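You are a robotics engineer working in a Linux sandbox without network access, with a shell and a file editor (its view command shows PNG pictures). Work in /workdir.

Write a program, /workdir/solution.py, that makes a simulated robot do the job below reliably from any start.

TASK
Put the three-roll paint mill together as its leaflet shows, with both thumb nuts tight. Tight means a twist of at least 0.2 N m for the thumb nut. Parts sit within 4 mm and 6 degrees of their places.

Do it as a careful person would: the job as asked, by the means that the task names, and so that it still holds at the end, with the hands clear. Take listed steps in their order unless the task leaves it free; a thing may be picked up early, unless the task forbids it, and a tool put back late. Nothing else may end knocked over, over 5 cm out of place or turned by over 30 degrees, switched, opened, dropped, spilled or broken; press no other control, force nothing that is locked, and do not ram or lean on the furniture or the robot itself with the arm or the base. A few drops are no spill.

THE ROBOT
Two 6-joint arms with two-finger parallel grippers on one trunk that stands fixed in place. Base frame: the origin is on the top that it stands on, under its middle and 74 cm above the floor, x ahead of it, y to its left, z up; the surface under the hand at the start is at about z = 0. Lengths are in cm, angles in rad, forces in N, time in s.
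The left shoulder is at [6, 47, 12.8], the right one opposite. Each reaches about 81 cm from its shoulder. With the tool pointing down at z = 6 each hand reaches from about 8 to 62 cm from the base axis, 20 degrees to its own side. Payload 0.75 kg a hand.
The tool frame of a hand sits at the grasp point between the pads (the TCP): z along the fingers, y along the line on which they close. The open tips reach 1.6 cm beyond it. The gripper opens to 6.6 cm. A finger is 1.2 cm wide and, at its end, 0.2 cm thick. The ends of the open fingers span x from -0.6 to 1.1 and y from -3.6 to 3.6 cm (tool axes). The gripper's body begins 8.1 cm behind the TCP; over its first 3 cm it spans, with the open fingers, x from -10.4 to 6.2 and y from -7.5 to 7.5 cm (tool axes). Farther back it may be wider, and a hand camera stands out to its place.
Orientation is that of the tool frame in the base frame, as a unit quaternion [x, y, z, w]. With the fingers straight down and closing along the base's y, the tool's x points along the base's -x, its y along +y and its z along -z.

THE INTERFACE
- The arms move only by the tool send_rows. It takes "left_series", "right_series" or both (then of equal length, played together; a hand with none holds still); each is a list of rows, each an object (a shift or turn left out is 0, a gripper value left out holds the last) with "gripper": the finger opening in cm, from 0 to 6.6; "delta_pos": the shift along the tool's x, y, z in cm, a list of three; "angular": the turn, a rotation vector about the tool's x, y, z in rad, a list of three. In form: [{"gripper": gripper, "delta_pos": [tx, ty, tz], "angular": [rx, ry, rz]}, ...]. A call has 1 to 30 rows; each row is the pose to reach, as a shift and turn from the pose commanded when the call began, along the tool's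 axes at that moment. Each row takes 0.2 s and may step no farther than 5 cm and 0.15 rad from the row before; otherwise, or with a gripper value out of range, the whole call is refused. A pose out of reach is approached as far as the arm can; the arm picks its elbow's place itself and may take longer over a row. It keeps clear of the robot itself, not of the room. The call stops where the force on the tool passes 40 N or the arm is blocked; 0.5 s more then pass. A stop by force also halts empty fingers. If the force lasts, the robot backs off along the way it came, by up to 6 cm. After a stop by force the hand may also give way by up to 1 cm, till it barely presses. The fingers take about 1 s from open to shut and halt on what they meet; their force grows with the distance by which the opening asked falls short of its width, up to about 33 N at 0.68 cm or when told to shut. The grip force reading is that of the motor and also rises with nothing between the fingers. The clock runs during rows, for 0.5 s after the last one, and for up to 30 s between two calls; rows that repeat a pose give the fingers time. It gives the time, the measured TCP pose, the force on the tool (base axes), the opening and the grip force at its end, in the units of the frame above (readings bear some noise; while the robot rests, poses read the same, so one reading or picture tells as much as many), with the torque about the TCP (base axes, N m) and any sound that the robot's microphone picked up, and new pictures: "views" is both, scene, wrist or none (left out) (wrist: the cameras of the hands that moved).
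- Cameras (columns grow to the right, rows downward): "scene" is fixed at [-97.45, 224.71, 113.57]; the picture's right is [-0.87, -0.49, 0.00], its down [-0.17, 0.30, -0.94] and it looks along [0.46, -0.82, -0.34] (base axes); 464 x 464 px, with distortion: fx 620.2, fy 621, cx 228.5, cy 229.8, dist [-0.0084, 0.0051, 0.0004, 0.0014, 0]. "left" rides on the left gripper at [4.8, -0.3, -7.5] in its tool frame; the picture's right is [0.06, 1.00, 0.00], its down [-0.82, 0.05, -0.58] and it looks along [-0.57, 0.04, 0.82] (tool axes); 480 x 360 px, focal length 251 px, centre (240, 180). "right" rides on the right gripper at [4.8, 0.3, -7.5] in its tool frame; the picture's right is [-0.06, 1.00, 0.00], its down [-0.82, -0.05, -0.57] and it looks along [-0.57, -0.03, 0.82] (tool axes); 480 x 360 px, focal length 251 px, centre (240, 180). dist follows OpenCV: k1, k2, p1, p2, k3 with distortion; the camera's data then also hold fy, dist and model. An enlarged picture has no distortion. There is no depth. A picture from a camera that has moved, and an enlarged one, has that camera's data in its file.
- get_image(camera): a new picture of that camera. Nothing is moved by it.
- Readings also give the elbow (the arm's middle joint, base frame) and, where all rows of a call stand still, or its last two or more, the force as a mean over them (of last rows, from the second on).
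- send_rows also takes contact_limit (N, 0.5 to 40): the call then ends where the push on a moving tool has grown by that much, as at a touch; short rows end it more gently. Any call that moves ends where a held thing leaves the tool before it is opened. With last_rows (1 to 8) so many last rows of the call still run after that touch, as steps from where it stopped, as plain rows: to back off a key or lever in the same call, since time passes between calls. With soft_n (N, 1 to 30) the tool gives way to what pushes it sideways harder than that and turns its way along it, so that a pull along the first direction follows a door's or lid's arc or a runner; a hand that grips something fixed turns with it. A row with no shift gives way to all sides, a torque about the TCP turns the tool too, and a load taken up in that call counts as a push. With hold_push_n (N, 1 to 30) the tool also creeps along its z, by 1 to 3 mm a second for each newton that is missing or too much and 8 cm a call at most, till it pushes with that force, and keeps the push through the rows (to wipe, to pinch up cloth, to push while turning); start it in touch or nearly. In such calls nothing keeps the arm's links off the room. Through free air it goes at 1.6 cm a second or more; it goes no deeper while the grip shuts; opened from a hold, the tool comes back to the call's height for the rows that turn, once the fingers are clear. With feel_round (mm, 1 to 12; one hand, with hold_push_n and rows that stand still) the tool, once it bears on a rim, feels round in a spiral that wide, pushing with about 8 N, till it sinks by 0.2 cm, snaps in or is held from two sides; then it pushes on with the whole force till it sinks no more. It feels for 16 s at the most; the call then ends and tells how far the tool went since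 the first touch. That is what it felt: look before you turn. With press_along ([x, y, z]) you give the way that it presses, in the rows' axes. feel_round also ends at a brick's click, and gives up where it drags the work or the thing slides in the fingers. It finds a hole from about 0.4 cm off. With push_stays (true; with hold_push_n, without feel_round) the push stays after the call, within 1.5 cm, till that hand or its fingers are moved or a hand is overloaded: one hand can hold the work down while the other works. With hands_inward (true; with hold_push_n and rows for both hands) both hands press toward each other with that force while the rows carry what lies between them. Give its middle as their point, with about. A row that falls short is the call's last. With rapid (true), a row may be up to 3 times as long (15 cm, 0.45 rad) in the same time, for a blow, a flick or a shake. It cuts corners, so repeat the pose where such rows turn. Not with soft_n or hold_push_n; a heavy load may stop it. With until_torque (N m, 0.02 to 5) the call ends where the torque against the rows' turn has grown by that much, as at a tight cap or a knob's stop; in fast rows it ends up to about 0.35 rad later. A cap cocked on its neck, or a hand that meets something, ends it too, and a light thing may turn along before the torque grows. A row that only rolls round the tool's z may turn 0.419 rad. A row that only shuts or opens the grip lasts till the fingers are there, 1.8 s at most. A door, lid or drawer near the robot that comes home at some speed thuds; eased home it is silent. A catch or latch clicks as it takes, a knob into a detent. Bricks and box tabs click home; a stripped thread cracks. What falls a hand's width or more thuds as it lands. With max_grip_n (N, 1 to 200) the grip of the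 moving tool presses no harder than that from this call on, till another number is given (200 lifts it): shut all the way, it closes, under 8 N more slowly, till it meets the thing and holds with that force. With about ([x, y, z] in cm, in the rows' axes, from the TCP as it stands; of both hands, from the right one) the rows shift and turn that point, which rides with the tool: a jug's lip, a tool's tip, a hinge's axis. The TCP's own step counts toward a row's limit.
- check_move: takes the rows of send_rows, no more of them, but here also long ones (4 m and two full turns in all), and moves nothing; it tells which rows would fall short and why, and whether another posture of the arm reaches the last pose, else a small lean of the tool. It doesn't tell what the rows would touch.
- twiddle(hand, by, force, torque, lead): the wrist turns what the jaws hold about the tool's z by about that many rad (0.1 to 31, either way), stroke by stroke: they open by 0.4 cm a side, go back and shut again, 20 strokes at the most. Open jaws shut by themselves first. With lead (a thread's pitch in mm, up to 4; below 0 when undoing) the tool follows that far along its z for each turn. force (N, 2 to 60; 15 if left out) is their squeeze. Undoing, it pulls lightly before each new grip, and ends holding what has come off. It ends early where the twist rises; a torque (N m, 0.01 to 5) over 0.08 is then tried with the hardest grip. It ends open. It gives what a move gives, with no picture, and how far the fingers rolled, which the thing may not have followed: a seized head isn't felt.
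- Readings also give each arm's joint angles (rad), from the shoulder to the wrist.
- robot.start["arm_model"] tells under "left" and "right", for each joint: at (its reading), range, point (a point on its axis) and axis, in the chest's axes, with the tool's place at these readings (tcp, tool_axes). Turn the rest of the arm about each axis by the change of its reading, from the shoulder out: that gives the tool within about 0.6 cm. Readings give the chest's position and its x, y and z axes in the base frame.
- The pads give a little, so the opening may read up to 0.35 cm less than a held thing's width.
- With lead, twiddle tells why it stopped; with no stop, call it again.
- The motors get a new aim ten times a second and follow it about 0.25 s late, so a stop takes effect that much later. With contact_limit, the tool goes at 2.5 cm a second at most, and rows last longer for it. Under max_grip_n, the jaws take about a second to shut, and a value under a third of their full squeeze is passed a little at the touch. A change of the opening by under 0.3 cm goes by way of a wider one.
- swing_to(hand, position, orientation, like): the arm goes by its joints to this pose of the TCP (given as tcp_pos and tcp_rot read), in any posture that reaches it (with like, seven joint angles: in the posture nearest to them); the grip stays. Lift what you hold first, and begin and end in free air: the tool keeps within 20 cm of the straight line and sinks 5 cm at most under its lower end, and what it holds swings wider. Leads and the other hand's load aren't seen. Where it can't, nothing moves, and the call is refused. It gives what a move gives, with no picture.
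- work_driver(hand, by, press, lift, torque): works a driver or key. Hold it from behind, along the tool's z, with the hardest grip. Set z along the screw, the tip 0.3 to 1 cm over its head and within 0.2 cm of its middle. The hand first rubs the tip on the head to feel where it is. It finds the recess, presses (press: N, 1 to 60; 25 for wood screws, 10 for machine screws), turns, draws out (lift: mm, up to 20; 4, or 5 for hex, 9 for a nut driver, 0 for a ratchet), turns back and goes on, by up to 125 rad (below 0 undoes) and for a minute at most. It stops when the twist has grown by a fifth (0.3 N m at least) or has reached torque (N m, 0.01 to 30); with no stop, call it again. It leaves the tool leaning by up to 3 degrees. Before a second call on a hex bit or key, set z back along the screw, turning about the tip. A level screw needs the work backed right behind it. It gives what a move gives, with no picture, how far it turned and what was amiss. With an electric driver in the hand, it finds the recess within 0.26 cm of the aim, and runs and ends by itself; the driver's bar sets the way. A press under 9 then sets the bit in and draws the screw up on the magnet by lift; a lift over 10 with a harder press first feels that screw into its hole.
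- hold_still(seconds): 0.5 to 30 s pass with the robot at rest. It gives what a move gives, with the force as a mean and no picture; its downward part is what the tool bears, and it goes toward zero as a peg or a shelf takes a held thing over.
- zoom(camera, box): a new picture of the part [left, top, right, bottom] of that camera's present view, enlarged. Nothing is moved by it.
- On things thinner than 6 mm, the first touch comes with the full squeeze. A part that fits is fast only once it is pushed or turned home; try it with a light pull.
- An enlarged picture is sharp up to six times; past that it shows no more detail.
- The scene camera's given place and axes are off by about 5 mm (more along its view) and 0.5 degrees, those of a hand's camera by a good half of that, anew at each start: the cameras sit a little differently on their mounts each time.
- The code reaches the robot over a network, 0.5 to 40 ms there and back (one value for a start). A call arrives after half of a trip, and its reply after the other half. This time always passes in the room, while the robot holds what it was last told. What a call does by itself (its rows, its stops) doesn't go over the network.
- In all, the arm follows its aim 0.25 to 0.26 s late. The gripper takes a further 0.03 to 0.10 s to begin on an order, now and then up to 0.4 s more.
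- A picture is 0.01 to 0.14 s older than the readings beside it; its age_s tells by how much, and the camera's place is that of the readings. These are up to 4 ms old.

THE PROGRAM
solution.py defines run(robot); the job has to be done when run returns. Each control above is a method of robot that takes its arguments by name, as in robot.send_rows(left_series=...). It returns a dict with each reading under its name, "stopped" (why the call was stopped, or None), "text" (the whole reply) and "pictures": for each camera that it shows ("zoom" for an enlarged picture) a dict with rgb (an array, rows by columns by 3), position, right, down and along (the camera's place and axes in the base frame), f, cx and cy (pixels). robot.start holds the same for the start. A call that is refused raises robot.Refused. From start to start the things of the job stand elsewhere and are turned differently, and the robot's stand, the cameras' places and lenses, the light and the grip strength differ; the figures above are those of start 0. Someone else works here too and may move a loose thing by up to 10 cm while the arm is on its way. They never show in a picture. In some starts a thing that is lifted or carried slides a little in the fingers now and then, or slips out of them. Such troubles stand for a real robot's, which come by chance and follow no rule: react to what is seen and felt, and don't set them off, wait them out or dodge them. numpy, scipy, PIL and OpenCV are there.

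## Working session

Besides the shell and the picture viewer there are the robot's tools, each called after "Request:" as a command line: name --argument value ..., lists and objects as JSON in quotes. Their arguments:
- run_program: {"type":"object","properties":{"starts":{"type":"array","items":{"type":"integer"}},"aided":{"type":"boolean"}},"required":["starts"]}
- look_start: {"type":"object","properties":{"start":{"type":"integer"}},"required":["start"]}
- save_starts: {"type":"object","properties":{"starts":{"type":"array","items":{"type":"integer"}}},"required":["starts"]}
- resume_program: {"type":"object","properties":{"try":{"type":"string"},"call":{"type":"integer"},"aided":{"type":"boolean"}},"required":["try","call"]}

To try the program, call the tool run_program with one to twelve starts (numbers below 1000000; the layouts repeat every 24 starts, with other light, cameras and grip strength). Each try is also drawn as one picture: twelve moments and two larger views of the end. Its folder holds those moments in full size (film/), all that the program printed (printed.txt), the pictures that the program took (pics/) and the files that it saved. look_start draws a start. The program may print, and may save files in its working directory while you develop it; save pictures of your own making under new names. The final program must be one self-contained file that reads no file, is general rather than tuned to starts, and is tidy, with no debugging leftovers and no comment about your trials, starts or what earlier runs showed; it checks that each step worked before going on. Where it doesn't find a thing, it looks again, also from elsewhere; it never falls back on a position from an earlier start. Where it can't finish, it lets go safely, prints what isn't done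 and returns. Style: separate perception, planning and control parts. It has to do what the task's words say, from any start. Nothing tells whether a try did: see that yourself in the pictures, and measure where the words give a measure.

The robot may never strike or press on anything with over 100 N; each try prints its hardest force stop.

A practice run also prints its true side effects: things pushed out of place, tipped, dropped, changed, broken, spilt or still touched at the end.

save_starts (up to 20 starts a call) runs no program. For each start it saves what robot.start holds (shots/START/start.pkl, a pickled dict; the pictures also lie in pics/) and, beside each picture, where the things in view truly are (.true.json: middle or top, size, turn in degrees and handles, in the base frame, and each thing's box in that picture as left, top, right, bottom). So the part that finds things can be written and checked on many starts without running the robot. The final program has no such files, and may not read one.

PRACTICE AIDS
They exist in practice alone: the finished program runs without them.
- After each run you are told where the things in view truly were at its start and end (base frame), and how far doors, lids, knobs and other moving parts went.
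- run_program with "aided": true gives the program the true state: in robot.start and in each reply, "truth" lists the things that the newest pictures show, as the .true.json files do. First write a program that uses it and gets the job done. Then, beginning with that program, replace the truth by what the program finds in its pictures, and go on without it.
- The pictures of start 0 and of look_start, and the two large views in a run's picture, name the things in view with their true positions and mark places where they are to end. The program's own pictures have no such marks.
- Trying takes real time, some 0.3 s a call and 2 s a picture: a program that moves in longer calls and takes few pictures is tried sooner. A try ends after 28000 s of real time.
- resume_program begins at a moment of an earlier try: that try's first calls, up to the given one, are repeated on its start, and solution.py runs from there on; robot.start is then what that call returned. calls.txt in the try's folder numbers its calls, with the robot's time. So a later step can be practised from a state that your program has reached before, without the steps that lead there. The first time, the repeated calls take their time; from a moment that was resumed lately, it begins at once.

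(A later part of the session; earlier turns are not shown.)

Request:
run_program --starts '[0,1,9,14]' --aided true

```text
start 0: the program ran to its end; ended at 1190 s after 884 calls; force stops 2, the hardest at 47 N; side effects: none; picture: runs/040_start0/film.png
truly, at the start (base frame, cm): two-gear roll middle [34.9, 17.5, 3.4], turned -90.0 degrees; brass-gear roll middle [16.3, 6.5, 2.3], turned -59.0 degrees; black-gear roll middle [20.3, 23.2, 2.0], turned -116.0 degrees; bearing comb middle [14.8, -24.5, 1.9], turned -96.0 degrees; bearing comb middle [46.4, -25.5, 1.9], turned -5.0 degrees; steel hopper middle [33.6, -22.6, 2.0], turned -108.0 degrees; steel apron chute middle [45.0, -43.0, 0.9], turned 86.0 degrees; roll mill crank middle [33.4, -34.0, 5.1], turned 90.0 degrees; thumb nut middle [49.7, -2.7, 0.8], turned 137.0 degrees; thumb nut middle [25.7, -23.3, 0.8], turned 88.0 degrees; piston middle [32.4, 32.5, 4.1], turned -90.0 degrees; palm knob middle [23.9, 34.0, 1.2], turned 90.0 degrees; steel barrel middle [33.4, 40.5, 3.1], turned -90.0 degrees; leaflet middle [64.8, -10.5, 13.3], turned -90.0 degrees; brass screw cap middle [24.4, 41.0, 0.8], turned 90.0 degrees
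truly, at the end (base frame, cm): two-gear roll middle [34.9, 17.5, 3.4], turned -90.0 degrees; brass-gear roll middle [16.3, 6.6, 2.3], turned -59.0 degrees; black-gear roll middle [20.3, 23.2, 2.0], turned -116.0 degrees; bearing comb middle [33.4, -9.7, 9.8], turned -92.0 degrees; bearing comb middle [33.4, 1.5, 9.8], turned -92.0 degrees; steel hopper middle [35.7, -4.2, 11.5], turned -90.0 degrees; steel apron chute middle [23.4, -4.0, 4.9], turned -90.0 degrees; roll mill crank middle [36.1, -23.9, 1.0], turned 4.0 degrees; thumb nut middle [31.3, 1.6, 12.0], turned 83.0 degrees; steel barrel middle [33.4, 40.5, 3.1], turned -90.0 degrees; leaflet middle [64.8, -10.5, 13.3], turned -90.0 degrees; brass screw cap middle [24.4, 41.0, 0.8], turned 90.0 degrees; piston middle [32.4, 32.5, 4.1], turned -90.0 degrees; palm knob middle [23.9, 34.0, 1.2], turned 90.0 degrees; leaflet middle [59.8, 53.0, 13.3], turned -90.0 degrees; brass nozzle middle [23.9, 69.2, 2.9], turned -90.0 degrees
93 Trouble: the fingers read 0.0 cm, which is not the bearing comb
121 Trouble: stopped in row 8 (right hand): the held thing left the tool
201 Trouble: the fingers read 0.0 cm, which is not the bearing comb
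321 Trouble: the fingers read 0.0 cm, which is not the thumb nut
492 Trouble: the fingers read 0.0 cm, which is not the thumb nut
611 Trouble: the fingers read 0.0 cm, which is not the hopper
726 Trouble: the fingers read 0.0 cm, which is not the apron chute
805 Trouble: the fingers read 0.0 cm, which is not the crank
823 Trouble: the fingers met something on their way to the crank
849 Trouble: stopped in row 2 (right hand): the force on the tool passed its limit at 46 N (the readings are from after the stop)
877 Trouble: stopped in row 5 (right hand): the force on the tool passed its limit at 47 N (the readings are from after the stop)
877 FAILED crank
884 cpu 83

start 1: the program ran to its end; ended at 1274 s after 922 calls; force stops 5, the hardest at 52 N; side effects: none; picture: runs/040_start1/film.png
truly, at the start (base frame, cm): two-gear roll middle [34.9, 17.5, 3.4], turned -90.0 degrees; brass-gear roll middle [19.3, 17.3, 2.3], turned -128.0 degrees; black-gear roll middle [42.1, 17.8, 3.4], turned -90.0 degrees; bearing comb middle [20.3, -22.7, 1.9], turned 158.0 degrees; bearing comb middle [16.7, 4.8, 1.9], turned 65.0 degrees; steel hopper middle [35.7, -43.5, 2.0], turned 171.0 degrees; steel apron chute middle [53.7, -36.2, 0.9], turned 120.0 degrees; roll mill crank middle [33.4, -34.0, 5.1], turned 90.0 degrees; thumb nut middle [22.0, -37.4, 0.8], turned 43.0 degrees; thumb nut middle [17.1, -6.7, 0.8], turned -86.0 degrees; leaflet middle [57.7, -3.4, 13.3], turned -88.0 degrees; piston middle [32.4, 32.5, 4.1], turned -90.0 degrees; palm knob middle [23.9, 34.0, 1.2], turned 90.0 degrees; steel barrel middle [33.4, 40.5, 3.1], turned -90.0 degrees; brass screw cap middle [24.4, 41.0, 0.8], turned 90.0 degrees
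truly, at the end (base frame, cm): two-gear roll middle [34.9, 17.5, 3.4], turned -90.0 degrees; brass-gear roll middle [19.3, 17.3, 2.3], turned -128.0 degrees; black-gear roll middle [42.1, 17.8, 3.4], turned -90.0 degrees; bearing comb middle [33.4, -9.6, 9.8], turned -91.0 degrees; bearing comb middle [33.4, 1.5, 9.8], turned -90.0 degrees; steel hopper middle [35.7, -4.0, 11.5], turned -90.0 degrees; steel apron chute middle [62.9, -45.3, 0.9], turned 143.0 degrees; roll mill crank middle [29.1, -33.4, 1.0], turned -94.0 degrees; thumb nut middle [31.4, -9.6, 12.0], turned 19.0 degrees; thumb nut middle [31.3, 1.6, 12.0], turned 36.0 degrees; steel barrel middle [33.4, 40.5, 3.1], turned -90.0 degrees; brass screw cap middle [24.4, 41.0, 0.8], turned 90.0 degrees; piston middle [32.4, 32.5, 4.1], turned -90.0 degrees; palm knob middle [23.9, 34.0, 1.2], turned 90.0 degrees; leaflet middle [59.7, 53.0, 13.3], turned -90.0 degrees; leaflet middle [57.7, -3.4, 13.3], turned -88.0 degrees
98 Trouble: the fingers read 0.0 cm, which is not the bearing comb
214 Trouble: the fingers read 0.0 cm, which is not the bearing comb
342 Trouble: the fingers read 0.0 cm, which is not the thumb nut
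399 Trouble: stopped in row 3 (left hand): the force on the tool passed its limit at 52 N (the readings are from after the stop)
531 Trouble: the fingers read 0.0 cm, which is not the thumb nut
690 Trouble: the fingers read 0.0 cm, which is not the hopper
818 Trouble: the fingers read 0.0 cm, which is not the apron chute
829 Trouble: no hand can get at the apron chute
841 Trouble: no hand can get at the apron chute
853 Trouble: no hand can get at the apron chute
853 FAILED apron chute
885 Trouble: the fingers read 0.0 cm, which is not the crank
915 Trouble: stopped in row 4 (right hand): the force on the tool passed its limit at 41 N (the readings are from after the stop)
918 Trouble: stopped in row 2 (right hand): the force on the tool passed its limit at 51 N (the readings are from after the stop)
920 Trouble: stopped in row 3 (right hand): the force on the tool passed its limit at 42 N (the readings are from after the stop)
920 FAILED crank
922 stuck stopped in row 3 (right hand): the force on the tool passed its limit at 40 N (the readings are from after the stop)
922 cpu 90

start 9: the program ran to its end; ended at 1180 s after 880 calls; force stops 3, the hardest at 48 N; side effects: none; picture: runs/040_start9/film.png
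truly, at the start (base frame, cm): two-gear roll middle [34.9, 17.5, 3.4], turned -90.0 degrees; brass-gear roll middle [23.1, 7.5, 2.3], turned 17.0 degrees; black-gear roll middle [42.1, 17.8, 3.4], turned -90.0 degrees; bearing comb middle [31.4, -24.5, 1.9], turned 21.0 degrees; bearing comb middle [5.9, -15.6, 1.9], turned 174.0 degrees; steel hopper middle [44.7, -30.4, 2.0], turned -67.0 degrees; steel apron chute middle [21.5, -42.5, 0.9], turned 156.0 degrees; roll mill crank middle [33.4, -34.0, 5.1], turned 90.0 degrees; thumb nut middle [24.4, -33.0, 0.8], turned 122.0 degrees; thumb nut middle [17.7, -0.9, 0.8], turned 166.0 degrees; steel barrel middle [33.4, 40.5, 3.1], turned -90.0 degrees; brass screw cap middle [24.4, 41.0, 0.8], turned 90.0 degrees; piston middle [32.4, 32.5, 4.1], turned -90.0 degrees; palm knob middle [23.9, 34.0, 1.2], turned 90.0 degrees; brass nozzle middle [23.9, 69.2, 2.9], turned -90.0 degrees; leaflet middle [59.8, 53.0, 13.3], turned -90.0 degrees
truly, at the end (base frame, cm): two-gear roll middle [34.9, 17.5, 3.4], turned -90.0 degrees; brass-gear roll middle [23.1, 7.5, 2.3], turned 17.0 degrees; black-gear roll middle [42.1, 17.8, 3.4], turned -90.0 degrees; bearing comb middle [33.4, 1.6, 9.8], turned -91.0 degrees; bearing comb middle [33.4, -9.6, 9.8], turned -90.0 degrees; steel hopper middle [35.7, -4.0, 11.5], turned 90.0 degrees; steel apron chute middle [23.4, -3.9, 4.9], turned -90.0 degrees; roll mill crank middle [12.7, -21.9, 1.0], turned 1.0 degrees; thumb nut middle [10.6, -41.8, 1.2], turned -133.0 degrees; thumb nut middle [31.4, 1.6, 12.0], turned -10.0 degrees; steel barrel middle [33.4, 40.5, 3.1], turned -90.0 degrees; brass screw cap middle [24.4, 41.0, 0.8], turned 90.0 degrees; piston middle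 [32.4, 32.5, 4.1], turned -90.0 degrees; palm knob middle [23.9, 34.0, 1.2], turned 90.0 degrees; leaflet middle [59.8, 53.0, 13.3], turned -90.0 degrees; brass nozzle middle [23.9, 69.2, 2.9], turned -90.0 degrees
93 Trouble: the fingers read 0.0 cm, which is not the bearing comb
248 Trouble: the fingers read 0.0 cm, which is not the bearing comb
362 Trouble: the fingers read 0.0 cm, which is not the thumb nut
534 Trouble: the fingers read 0.0 cm, which is not the thumb nut
544 Trouble: no hand can get at the thumb nut
552 Trouble: no hand can get at the thumb nut
560 Trouble: no hand can get at the thumb nut
560 FAILED thumb nut
588 Trouble: the fingers read 0.0 cm, which is not the hopper
671 Trouble: the fingers read 0.0 cm, which is not the apron chute
752 Trouble: the fingers read 0.0 cm, which is not the crank
819 Trouble: stopped in row 2 (right hand): the force on the tool passed its limit at 48 N (the readings are from after the stop)
847 Trouble: stopped in row 2 (right hand): the force on the tool passed its limit at 42 N (the readings are from after the stop)
876 Trouble: stopped in row 2 (right hand): the force on the tool passed its limit at 44 N (the readings are from after the stop)
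876 FAILED crank
880 cpu 87

start 14: the program ran to its end; ended at 223 s after 135 calls; force stops 4, the hardest at 55 N; side effects: rm comb1 is still touched; picture: runs/040_start14/film.png
truly, at the start (base frame, cm): two-gear roll middle [48.7, 13.1, 2.3], turned 86.0 degrees; brass-gear roll middle [18.2, 10.7, 2.3], turned -67.0 degrees; black-gear roll middle [33.4, 28.5, 2.0], turned -1.0 degrees; bearing comb middle [28.8, -26.3, 1.9], turned 59.0 degrees; bearing comb middle [42.6, -22.7, 1.9], turned -178.0 degrees; steel hopper middle [6.9, -24.9, 2.0], turned 117.0 degrees; steel apron chute middle [42.0, -39.5, 0.9], turned 150.0 degrees; roll mill crank middle [33.4, -34.0, 5.1], turned 90.0 degrees; thumb nut middle [48.3, -24.9, 0.8], turned 60.0 degrees; thumb nut middle [18.3, -15.1, 0.8], turned -158.0 degrees; leaflet middle [63.8, 0.8, 13.3], turned -92.0 degrees; piston middle [32.4, 32.5, 4.1], turned -90.0 degrees; steel barrel middle [33.4, 40.5, 3.1], turned -90.0 degrees; brass screw cap middle [24.4, 41.0, 0.8], turned 90.0 degrees
truly, at the end (base frame, cm): two-gear roll middle [48.7, 13.1, 2.3], turned 86.0 degrees; brass-gear roll middle [18.2, 10.7, 2.3], turned -67.0 degrees; black-gear roll middle [33.4, 28.5, 2.0], turned -1.0 degrees; bearing comb middle [28.8, -26.3, 1.9], turned 59.0 degrees; bearing comb middle [10.1, 1.0, 9.4], turned -1.0 degrees; steel hopper middle [6.9, -24.9, 2.0], turned 117.0 degrees; steel apron chute middle [42.0, -39.5, 0.9], turned 150.0 degrees; roll mill crank middle [33.4, -34.0, 5.1], turned 90.0 degrees; thumb nut middle [54.7, -23.8, 0.8], turned 95.0 degrees; thumb nut middle [18.3, -15.1, 0.8], turned -158.0 degrees; steel barrel middle [33.4, 40.5, 3.1], turned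 -90.0 degrees; brass screw cap middle [24.4, 41.0, 0.8], turned 90.0 degrees; piston middle [32.4, 32.5, 4.1], turned -90.0 degrees; palm knob middle [23.9, 34.0, 1.2], turned 90.0 degrees; leaflet middle [59.8, 53.0, 13.3], turned -90.0 degrees
94 Trouble: the fingers read 0.0 cm, which is not the bearing comb
123 Trouble: stopped in row 4 (right hand): the force on the tool passed its limit at 55 N (the readings are from after the stop)
127 Trouble: stopped in row 3 (right hand): the force on the tool passed its limit at 48 N (the readings are from after the stop)
131 Trouble: stopped in row 3 (right hand): the force on the tool passed its limit at 52 N (the readings are from after the stop)
131 FAILED bearing comb
135 stuck stopped in row 3 (right hand): the force on the tool passed its limit at 54 N (the readings are from after the stop)
135 cpu 35
```

```bash
cd /workdir; ls; ls src dev; wc -l src/*
```

```text
dev
pics
runs
shots
solution.py
src
start0
trace.txt
dev:
ba0.py
base.py
build.py
cal2.py
cal_finger.py
cal_frame.py
cal_kin0.py
cal_kin1.py
cal_parts.py
ck.sh
ckname.py
dls.py
e1.py
e2.py
ed.py
f.py
frameP.pkl
fric.py
kin0.pkl
lag.py
mont.py
obs.py
off.py
plan_all.py
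rec.py
res.py
shapes0.py
stitch.py
surv.py
tools.py
trace.py
v.py
why.py
x1.py
x2.py
x3.py
x_drop.py
x_end.py
x_guard.py
x_play.py
x_sing.py

src:
a_head.py
b_solids.py
c_models.py
c_parts.py
d_vision.py
da_search.py
e_kinematics.py
f_planning.py
fa_grasps.py
g_arm.py
h_eyes.py
i_hands.py
ia_nuts.py
j_job.py
   126 src/a_head.py
   155 src/b_solids.py
   119 src/c_models.py
   175 src/c_parts.py
   240 src/d_vision.py
   276 src/da_search.py
   106 src/e_kinematics.py
   178 src/f_planning.py
   225 src/fa_grasps.py
   139 src/g_arm.py
   163 src/h_eyes.py
   235 src/i_hands.py
    70 src/ia_nuts.py
   132 src/j_job.py
  2339 total
```

```bash
cd /workdir; cat src/j_job.py src/i_hands.py
```

```text
# ======================================================================================
# Control: the leaflet's steps
# ======================================================================================


class Job(Fitter):
    ATTEMPTS = 6

    def prepare(self):
        sights = self.calibrate(self.right) + self.calibrate(self.left)
        self.survey(sights + self.scan())

    def pick_part(self, kind, seat):
        """The loose part of a kind that lies handiest; if none is known, the bench is searched again."""
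        for spin in (1.2, -1.2, 0):
            if self.world.loose(kind):
                goal = (self.calibration.frame() @ seat)[:3, 3]
                return min(self.world.loose(kind), key=lambda thing: np.linalg.norm(thing.centre - goal))
            self.survey(self.scan(spin), handled=True)
        raise Trouble("no %s is to be seen" % kind.name)

    def relay(self, thing, seat):
        """Carry a loose part to a better place on the bench, or else slide it to where it can be lifted."""
        carried = plan_relay(self.world, self.arms, thing, seat)
        transfer = carried or plan_slide(self.world, self.arms, thing)
        if transfer is None:
            raise Trouble("no hand can get at the %s" % thing.kind.name)
        self.take(thing, transfer.take)
        (self.set_down if carried else self.slide)(transfer.take.arm, transfer.place)

    def clear_frame(self):
        for thing in self.world.loose():
            for _ in range(3):
                if on_frame(self.world, thing):
                    self.locate(self.nearest_arm(thing.centre), thing)
                    self.relay(thing, thing.kind.seats[0])

    def mount(self, kind, seat):
        """Bring a part of a kind to a seat, and let go of it there."""
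        thing = self.pick_part(kind, seat)
        for _ in range(5):
            self.locate(self.nearest_arm(thing.centre), thing)
            if self.is_in(kind, thing.place, seat, NUT_RUN * (kind is NUT)):
                thing.seat = seat
                return thing
            transfer = plan_transfer(self.world, self.arms, thing, seat)
            if transfer:
                break
            self.relay(thing, seat)
        else:
            raise Trouble("no hand can bring the %s to its place" % kind.name)
        arm = transfer.take.arm
        self.take(thing, transfer.take)
        self.world.tries.append((arm, self.calibration.frame() @ transfer.seat @ transfer.take.grip.tool))
        self.bring(arm, transfer.seat)
        if kind is NUT:
            self.start_nut(arm, transfer.seat)
        else:
            self.push_home(arm, transfer.seat, transfer.short)
        thing.seat = transfer.seat
        self.let_go(arm)
        return thing

    def fill(self, kind, seat):
        """One step of the leaflet: mount a part, tighten it if it is a nut, and see that it sits."""
        thing = self.world.seated_at(seat) or self.mount(kind, seat)
        if not self.sits(thing, NUT_RUN * (kind is NUT)):
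            thing.seat = None
            raise Trouble("the %s does not sit in its place" % kind.name)
        if kind is NUT:
            self.tighten(seat)
            if not self.sits(thing):
                raise Trouble("the thumb nut has not run down to its comb")

    def put_aside(self, arm):
        """Lift the held part out of wherever it is, and set it down on the bench."""
        thing, grip = arm.held, Grip(inv(arm.in_hand), arm.width)
        thing.place, start = arm.tool @ arm.in_hand, arm.tool
        if self.room(arm)(arm.joints) < 1.0:
            for shift in plan_way_out(self.world, arm, thing, grip) or [3 * Z]:
                arm.line(shifted(start, shift), stride=0.8)
        rank = min(range(len(thing.kind.rests)), key=lambda rank: max(0.9, slant(thing.kind.rest_for(grip, rank) @ grip.tool) - EASE))
        transfer = plan_set_down(self.world, self.arms, thing, thing.kind.seats[0], [Take(arm, grip, 0, [], 0)], rank)
        if transfer is None:
            raise Trouble("there is no place to put the %s down" % thing.kind.name)
        self.set_down(arm, transfer.place)

    def note_loss(self, arm):
        """A part has slipped out: it is taken to lie under the hand, till a look shows where."""
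        thing, place = arm.held, arm.tool @ arm.in_hand
        self.let_go(arm)
        if not on_frame(self.world, thing):
            thing.place = shifted(place, -Z * apply(place, thing.kind.points)[:, 2].min())

    def recover(self):
        """After a trouble: put down what is held, and free the hands."""
        for arm in self.arms:
            if arm.held is None:
                self.withdraw(arm)
            elif arm.holds(arm.width):
                self.put_aside(arm)
            else:
                self.note_loss(arm)

    def persist(self, step, *arguments):
        """Do a step, and after a trouble do it anew."""
        for attempt in range(self.ATTEMPTS):
            try:
                if attempt:
                    self.recover()
                return step(*arguments)
            except (Trouble, self.robot.Refused) as trouble:
                print("Trouble:", trouble)
        raise Trouble("giving up after %d attempts" % self.ATTEMPTS)

    def assemble(self):
        self.persist(self.prepare)
        self.finish()

    def finish(self):
        self.persist(self.clear_frame)
        for kind in LEAFLET_ORDER:
            for seat in kind.seats:
                if not self.world.seated_at(seat):
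                    self.persist(self.fill, kind, seat)
                    print("In place:", kind.name)
        for arm in self.arms:
            self.persist(self.park, arm)


def run(robot):
    Job(robot).assemble()
# ======================================================================================
# Control: taking parts and putting them in place
# ======================================================================================

SLIDE, FAR_SLIDE = spread((0.25, 0.05, 0.25), (1, 4, 1)), spread((0.7, 0.1, 0.7), (5, 6, 5))
PUSH = 0.55


def rubbing(inner, outer, turns=3):
    """Points of a flat spiral from one radius to another."""
    angles = np.arange(12 * turns) * np.pi / 6
    return np.linspace(inner, outer, len(angles))[:, None] * np.column_stack([np.cos(angles), np.sin(angles)])


class Handler(Cell):
    """Takes, carries and puts one part at a time, and checks each of these steps."""

    def joints_at(self, arm, *tools):
        """The joints for the first of these poses that is in reach and has room."""
        room = self.room(arm)
        for tool in tools:
            joints = arm.linkage.solve(tool, 0.03)
            if joints is not None and room(joints) > -0.3:
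                return joints
        raise Trouble("the %s hand has no room there" % arm.hand)

    def measure(self, arm, thing, doubt):
        """Fit a part near its place in a close look.  Returns its pose on the bench, or None."""
        shape, place = thing.kind.shape, self.world.place_of(thing)
        sight = arm.look(apply(place, shape.corners))
        camera, _, camera_doubt = self.calibration.expect(sight.camera)
        guess, others = inv(camera) @ place, sight.placed(self.world.scene([thing]))
        doubt = turned_about_centre(doubt, shape, place) + carry(camera_doubt, inv(guess))
        fit = seek_shape(shape, guess, doubt, sight.views, others)
        needed = 0.3 if sight.agreement(shape, fit.place, others)[0] > -0.5 else 0.5
        return camera @ fit.place if fit.score > needed else None

    def follow_part(self, arm, thing, doubt):
        """Correct a loose part's place from the hand that is on its way to it."""
        place = self.measure(arm, thing, doubt)
        if place is None:
            raise Trouble("the %s does not show where it was" % thing.kind.name)
        thing.place = place

    def check_hold(self, arm):
        """Make sure that the part is still between the fingers."""
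        if not arm.holds(arm.width):
            raise Trouble("the fingers read %.1f cm, which is not the %s" % (arm.opening, arm.held.kind.name))

    def fit_held(self, arm, doubt, swung=False):
        """See how the part lies in the hand, where it may also have swung far.  doubt is given at the
        fingertips, in the tool's axes.  Returns the sight, and whether the part was made out in it."""
        self.check_hold(arm)
        sight, mount, shape = arm.look(), self.calibration.mount(arm.hand), arm.held.kind.shape
        tips, others = pose((FINGER_MIDDLE, 0, 1)), sight.placed(self.world.scene())

        def fit_at(pivot, doubt):
            in_hand = tips @ pose(rotation=rot(Y * pivot * DEG)) @ inv(tips) @ arm.in_hand
            return seek_shape(shape, inv(mount) @ in_hand, carry(doubt, inv(in_hand) @ tips), sight.views, others)

        fit = fit_at(0, doubt)
        if swung and fit.score < 0.45:
            slid = max((fit_at(pivot, FAR_SLIDE) for pivot in range(-48, 49, 12)), key=lambda fit: fit.score)
            fit = slid if slid.score > max(0.45, fit.score + 0.15) and slid.count > 0.6 * fit.count else fit
        if fit.score > 0.3:
            arm.in_hand = mount @ fit.place
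        return sight, fit.score > 0.3

    def review(self, arm, doubt):
        """See anew where the held part and the frame are."""
        sight, seen = self.fit_held(arm, doubt, swung=True)
        if not seen:
            raise Trouble("the %s does not show in the hand as it was taken" % arm.held.kind.name)
        self.fit_frame(arm, sight, 0.3)

    def take(self, thing, take):
        arm, grip = take.arm, take.grip
        self.park(arm.other)

        def tool(back=0.0):
            return thing.place @ grip.tool @ pose(-Z * back)

        self.world.tries.append((arm, tool()))
        thing.handled = True
        cramped = Room(self.world, arm, FULL_OPENING, without=[thing]).of_hand(tool(RETREAT)) < 1.0
        arm.grip(take.opening if cramped else FULL_OPENING)
        self.go(arm, self.joints_at(arm, tool(HOVER), tool(RETREAT)))
        self.follow_part(arm, thing, PATTERNS[thing.kind].doubt)
        arm.settle(tool(RETREAT), 0.2)
        self.follow_part(arm, thing, PATTERNS[thing.kind].doubt / 4)
        arm.settle(tool(RETREAT), 0.2, opening=take.opening)
        for back in (1.8, 0):
            arm.line(tool(back), stride=0.6, pressing=True)
            if gap(arm.tool, tool(back))[0] < 0.9:
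                arm.settle(tool(back), 0.15, 4)
            if (np.abs((inv(tool(back)) @ arm.tool)[:3, 3]) > (0.6, 0.6, 0.45)).any():
                raise Trouble("the fingers met something on their way to the %s" % thing.kind.name)
        arm.grip(0)
        arm.held, arm.width, thing.held = thing, grip.width, True
        arm.in_hand = shifted(inv(grip.tool), (inv(arm.tool) @ tool())[:3, 3] * (1, 0, 1))
        self.check_hold(arm)
        start = arm.tool
        for shift in take.way_out:
            arm.line(shifted(start, shift), stride=0.8)
        self.calibration.loosen(arm.hand, 0.3 * DEG)
        self.fit_held(arm, spread((0.2, 0.07, 0.2), (1.5, 4, 1.5)), swung=True)

    def let_go(self, arm):
        """Open the fingers a little, draw them back, and open them fully."""
        thing = arm.held
        thing.place, thing.held, arm.held = arm.tool @ arm.in_hand, False, None
        arm.grip(min(FULL_OPENING, arm.width + RELEASE))
        self.calibration.loosen(arm.hand, 0.3 * DEG)
        self.withdraw(arm)

    def withdraw(self, arm):
        """Back an empty hand out along its fingers, till it has room to open."""
        room, wide = self.room(arm), Room(self.world, arm, FULL_OPENING, beside=arm.other.joints)
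        for _ in range(6):
            back = arm.tool @ pose(-2 * Z)
            joints = arm.linkage.solve(back, 0.02)
            if wide.of_hand(arm.tool) > 2.0 or joints is None or room(joints) < min(-0.3, room(arm.joints) - 0.3):
                break
            arm.line(back)
        if wide.of_hand(arm.tool) < 0.3:
            self.park(arm)
        arm.grip(FULL_OPENING)

    def set_down(self, arm, place):
        """Put the held part on the bench."""
        def tool(height):
            return shifted(place, height * Z) @ inv(arm.in_hand)

        self.go(arm, self.joints_at(arm, tool(5), tool(3)))
        self.fit_held(arm, SLIDE, swung=True)
        arm.settle(tool(2), 0.3)
        self.feel_in(arm, place, Z, -3, lambda height: 0)
        arm.line(arm.tool)
        self.let_go(arm)

    def slide(self, arm, place):
        """Slide the held part along its support."""
        arm.line(shifted(place, SKIM * Z) @ inv(arm.in_hand), stride=0.6)
        arm.line(place @ inv(arm.in_hand))
        self.let_go(arm)

    def bring(self, arm, seat):
        """Carry the held part to the start of its way in, and see where the frame is on the way."""
        kind = arm.held.kind

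        def tool(shift):
            return self.calibration.frame() @ shifted(seat, shift) @ inv(arm.in_hand)

        lookouts = kind.detour[:1] or [kind.way_in + height * Z for height in (8, 6, 4, 2, 1)]
        self.go(arm, self.joints_at(arm, *map(tool, lookouts)))
        self.review(arm, SLIDE)
        for shift in kind.detour[1:]:
            arm.line(tool(shift))
        arm.settle(tool(kind.way_in), 0.2)
        self.review(arm, SLIDE)

    def feel_in(self, arm, aim, way, short, rubs):
        """Push the held part lightly along -way till it is `short` of its aim.  Where it is held up,
        rub it round in widening circles, as often as `rubs` allows for the height that is left."""
        across = np.array([X, np.cross(way, X)]) if abs(way[2]) > 0.5 else np.array([Z, np.cross(way, Z)])

        def offset():
            shift = (arm.tool @ arm.in_hand - aim)[:3, 3]
            return shift @ way, across @ shift

        height, spot, bias, stalls = offset()[0], np.zeros(2), np.zeros(2), 0
        while height > short + 0.1 and stalls <= rubs(height):
            sink = max(height - PUSH - 0.08 * stalls, short - (0.2 if short else PUSH))
            rub = rubbing(0.15 * stalls, 0.15 * stalls + 0.25) if stalls else []
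            path = [shifted(aim, (spot + bias + shift) @ across + sink * way) @ inv(arm.in_hand) for shift in (*rub, 0)]
            arm.trace([between(arm.tool, path[0], 0.5)] + path, pressing=True)
            before, (height, aside) = height, offset()
            if np.linalg.norm(aside) > 1.1:
                return
            if stalls and before - height > 0.3 * PUSH:
                self.fit_held(arm, SLIDE / 4)
                (height, spot), bias, stalls = offset(), np.zeros(2), 0
            else:
                stalls += before - height < 0.2 * PUSH or stalls > 0
                bias = (bias + 0.6 * (spot - aside)).clip(-0.35 - 0.15 * stalls, 0.35 + 0.15 * stalls)

    def misfit(self, kind, place, seat):
        """How far a part is from a seat: along its way in, across it, and by what angle."""
        local = inv(self.calibration.frame()) @ place
        shift, way = apply(local, kind.shape.centre) - apply(seat, kind.shape.centre), unit(kind.way_in)
        turn = rotvec((inv(seat) @ local)[:3, :3])
        return shift @ way, np.linalg.norm(np.cross(shift, way)), np.linalg.norm(turn * kind.matters)

    def push_home(self, arm, seat, short):
        """Push the held part to its seat, or so far in that it will fall the rest of the way."""
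        kind = arm.held.kind

        def rubs(height):
            return 0 if height < 0.3 else 1 if height < kind.fall + 0.4 else 3

        for _ in range(3):
            frame = self.calibration.frame()
            way, aim = frame[:3, :3] @ kind.way_in, frame @ seat
            arm.settle(shifted(aim, way) @ inv(arm.in_hand), 0.12)
            for _ in range(2):
                self.feel_in(arm, aim, unit(way), short, rubs)
                self.fit_held(arm, SLIDE / 4)
                left, across, angle = self.misfit(kind, arm.tool @ arm.in_hand, seat)
                if angle < 4 * DEG:
                    break
                arm.line(shifted(aim, (left + 0.3) * unit(way)) @ inv(arm.in_hand))
            if left < kind.fall + 0.4 and across < 0.6 and angle < 6 * DEG:
                return
            arm.line(shifted(arm.tool, way - left * unit(way)), stride=0.8)
            arm.settle(shifted(aim, way) @ inv(arm.in_hand), 0.2)
            self.review(arm, SLIDE)
        raise Trouble("the %s does not go into its place" % kind.name)

    def is_in(self, kind, place, seat, above):
        left, across, angle = self.misfit(kind, place, seat)
        return -0.35 < left < 0.35 + above and across < 0.4 and angle < 5 * DEG + 0.1 * above

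    def sits(self, thing, above=0.0):
        """Look whether a part that was let go is in its seat, or at most so far above it."""
        middle = apply(self.world.place_of(thing), thing.kind.shape.centre)
        arm = self.nearest_arm(middle)
        for spin in (0, 1.3, -1.3):
            if self.visit(arm, middle, 20, spin):
                self.fit_frame(arm, arm.look(), 0.3)
                place = self.measure(arm, thing, spread((0.3, 0.3, 0.3 + above / 2), 3))
                if place is not None:
                    thing.place = place
                    if self.is_in(thing.kind, place, thing.seat, above):
                        return True
        return False
```

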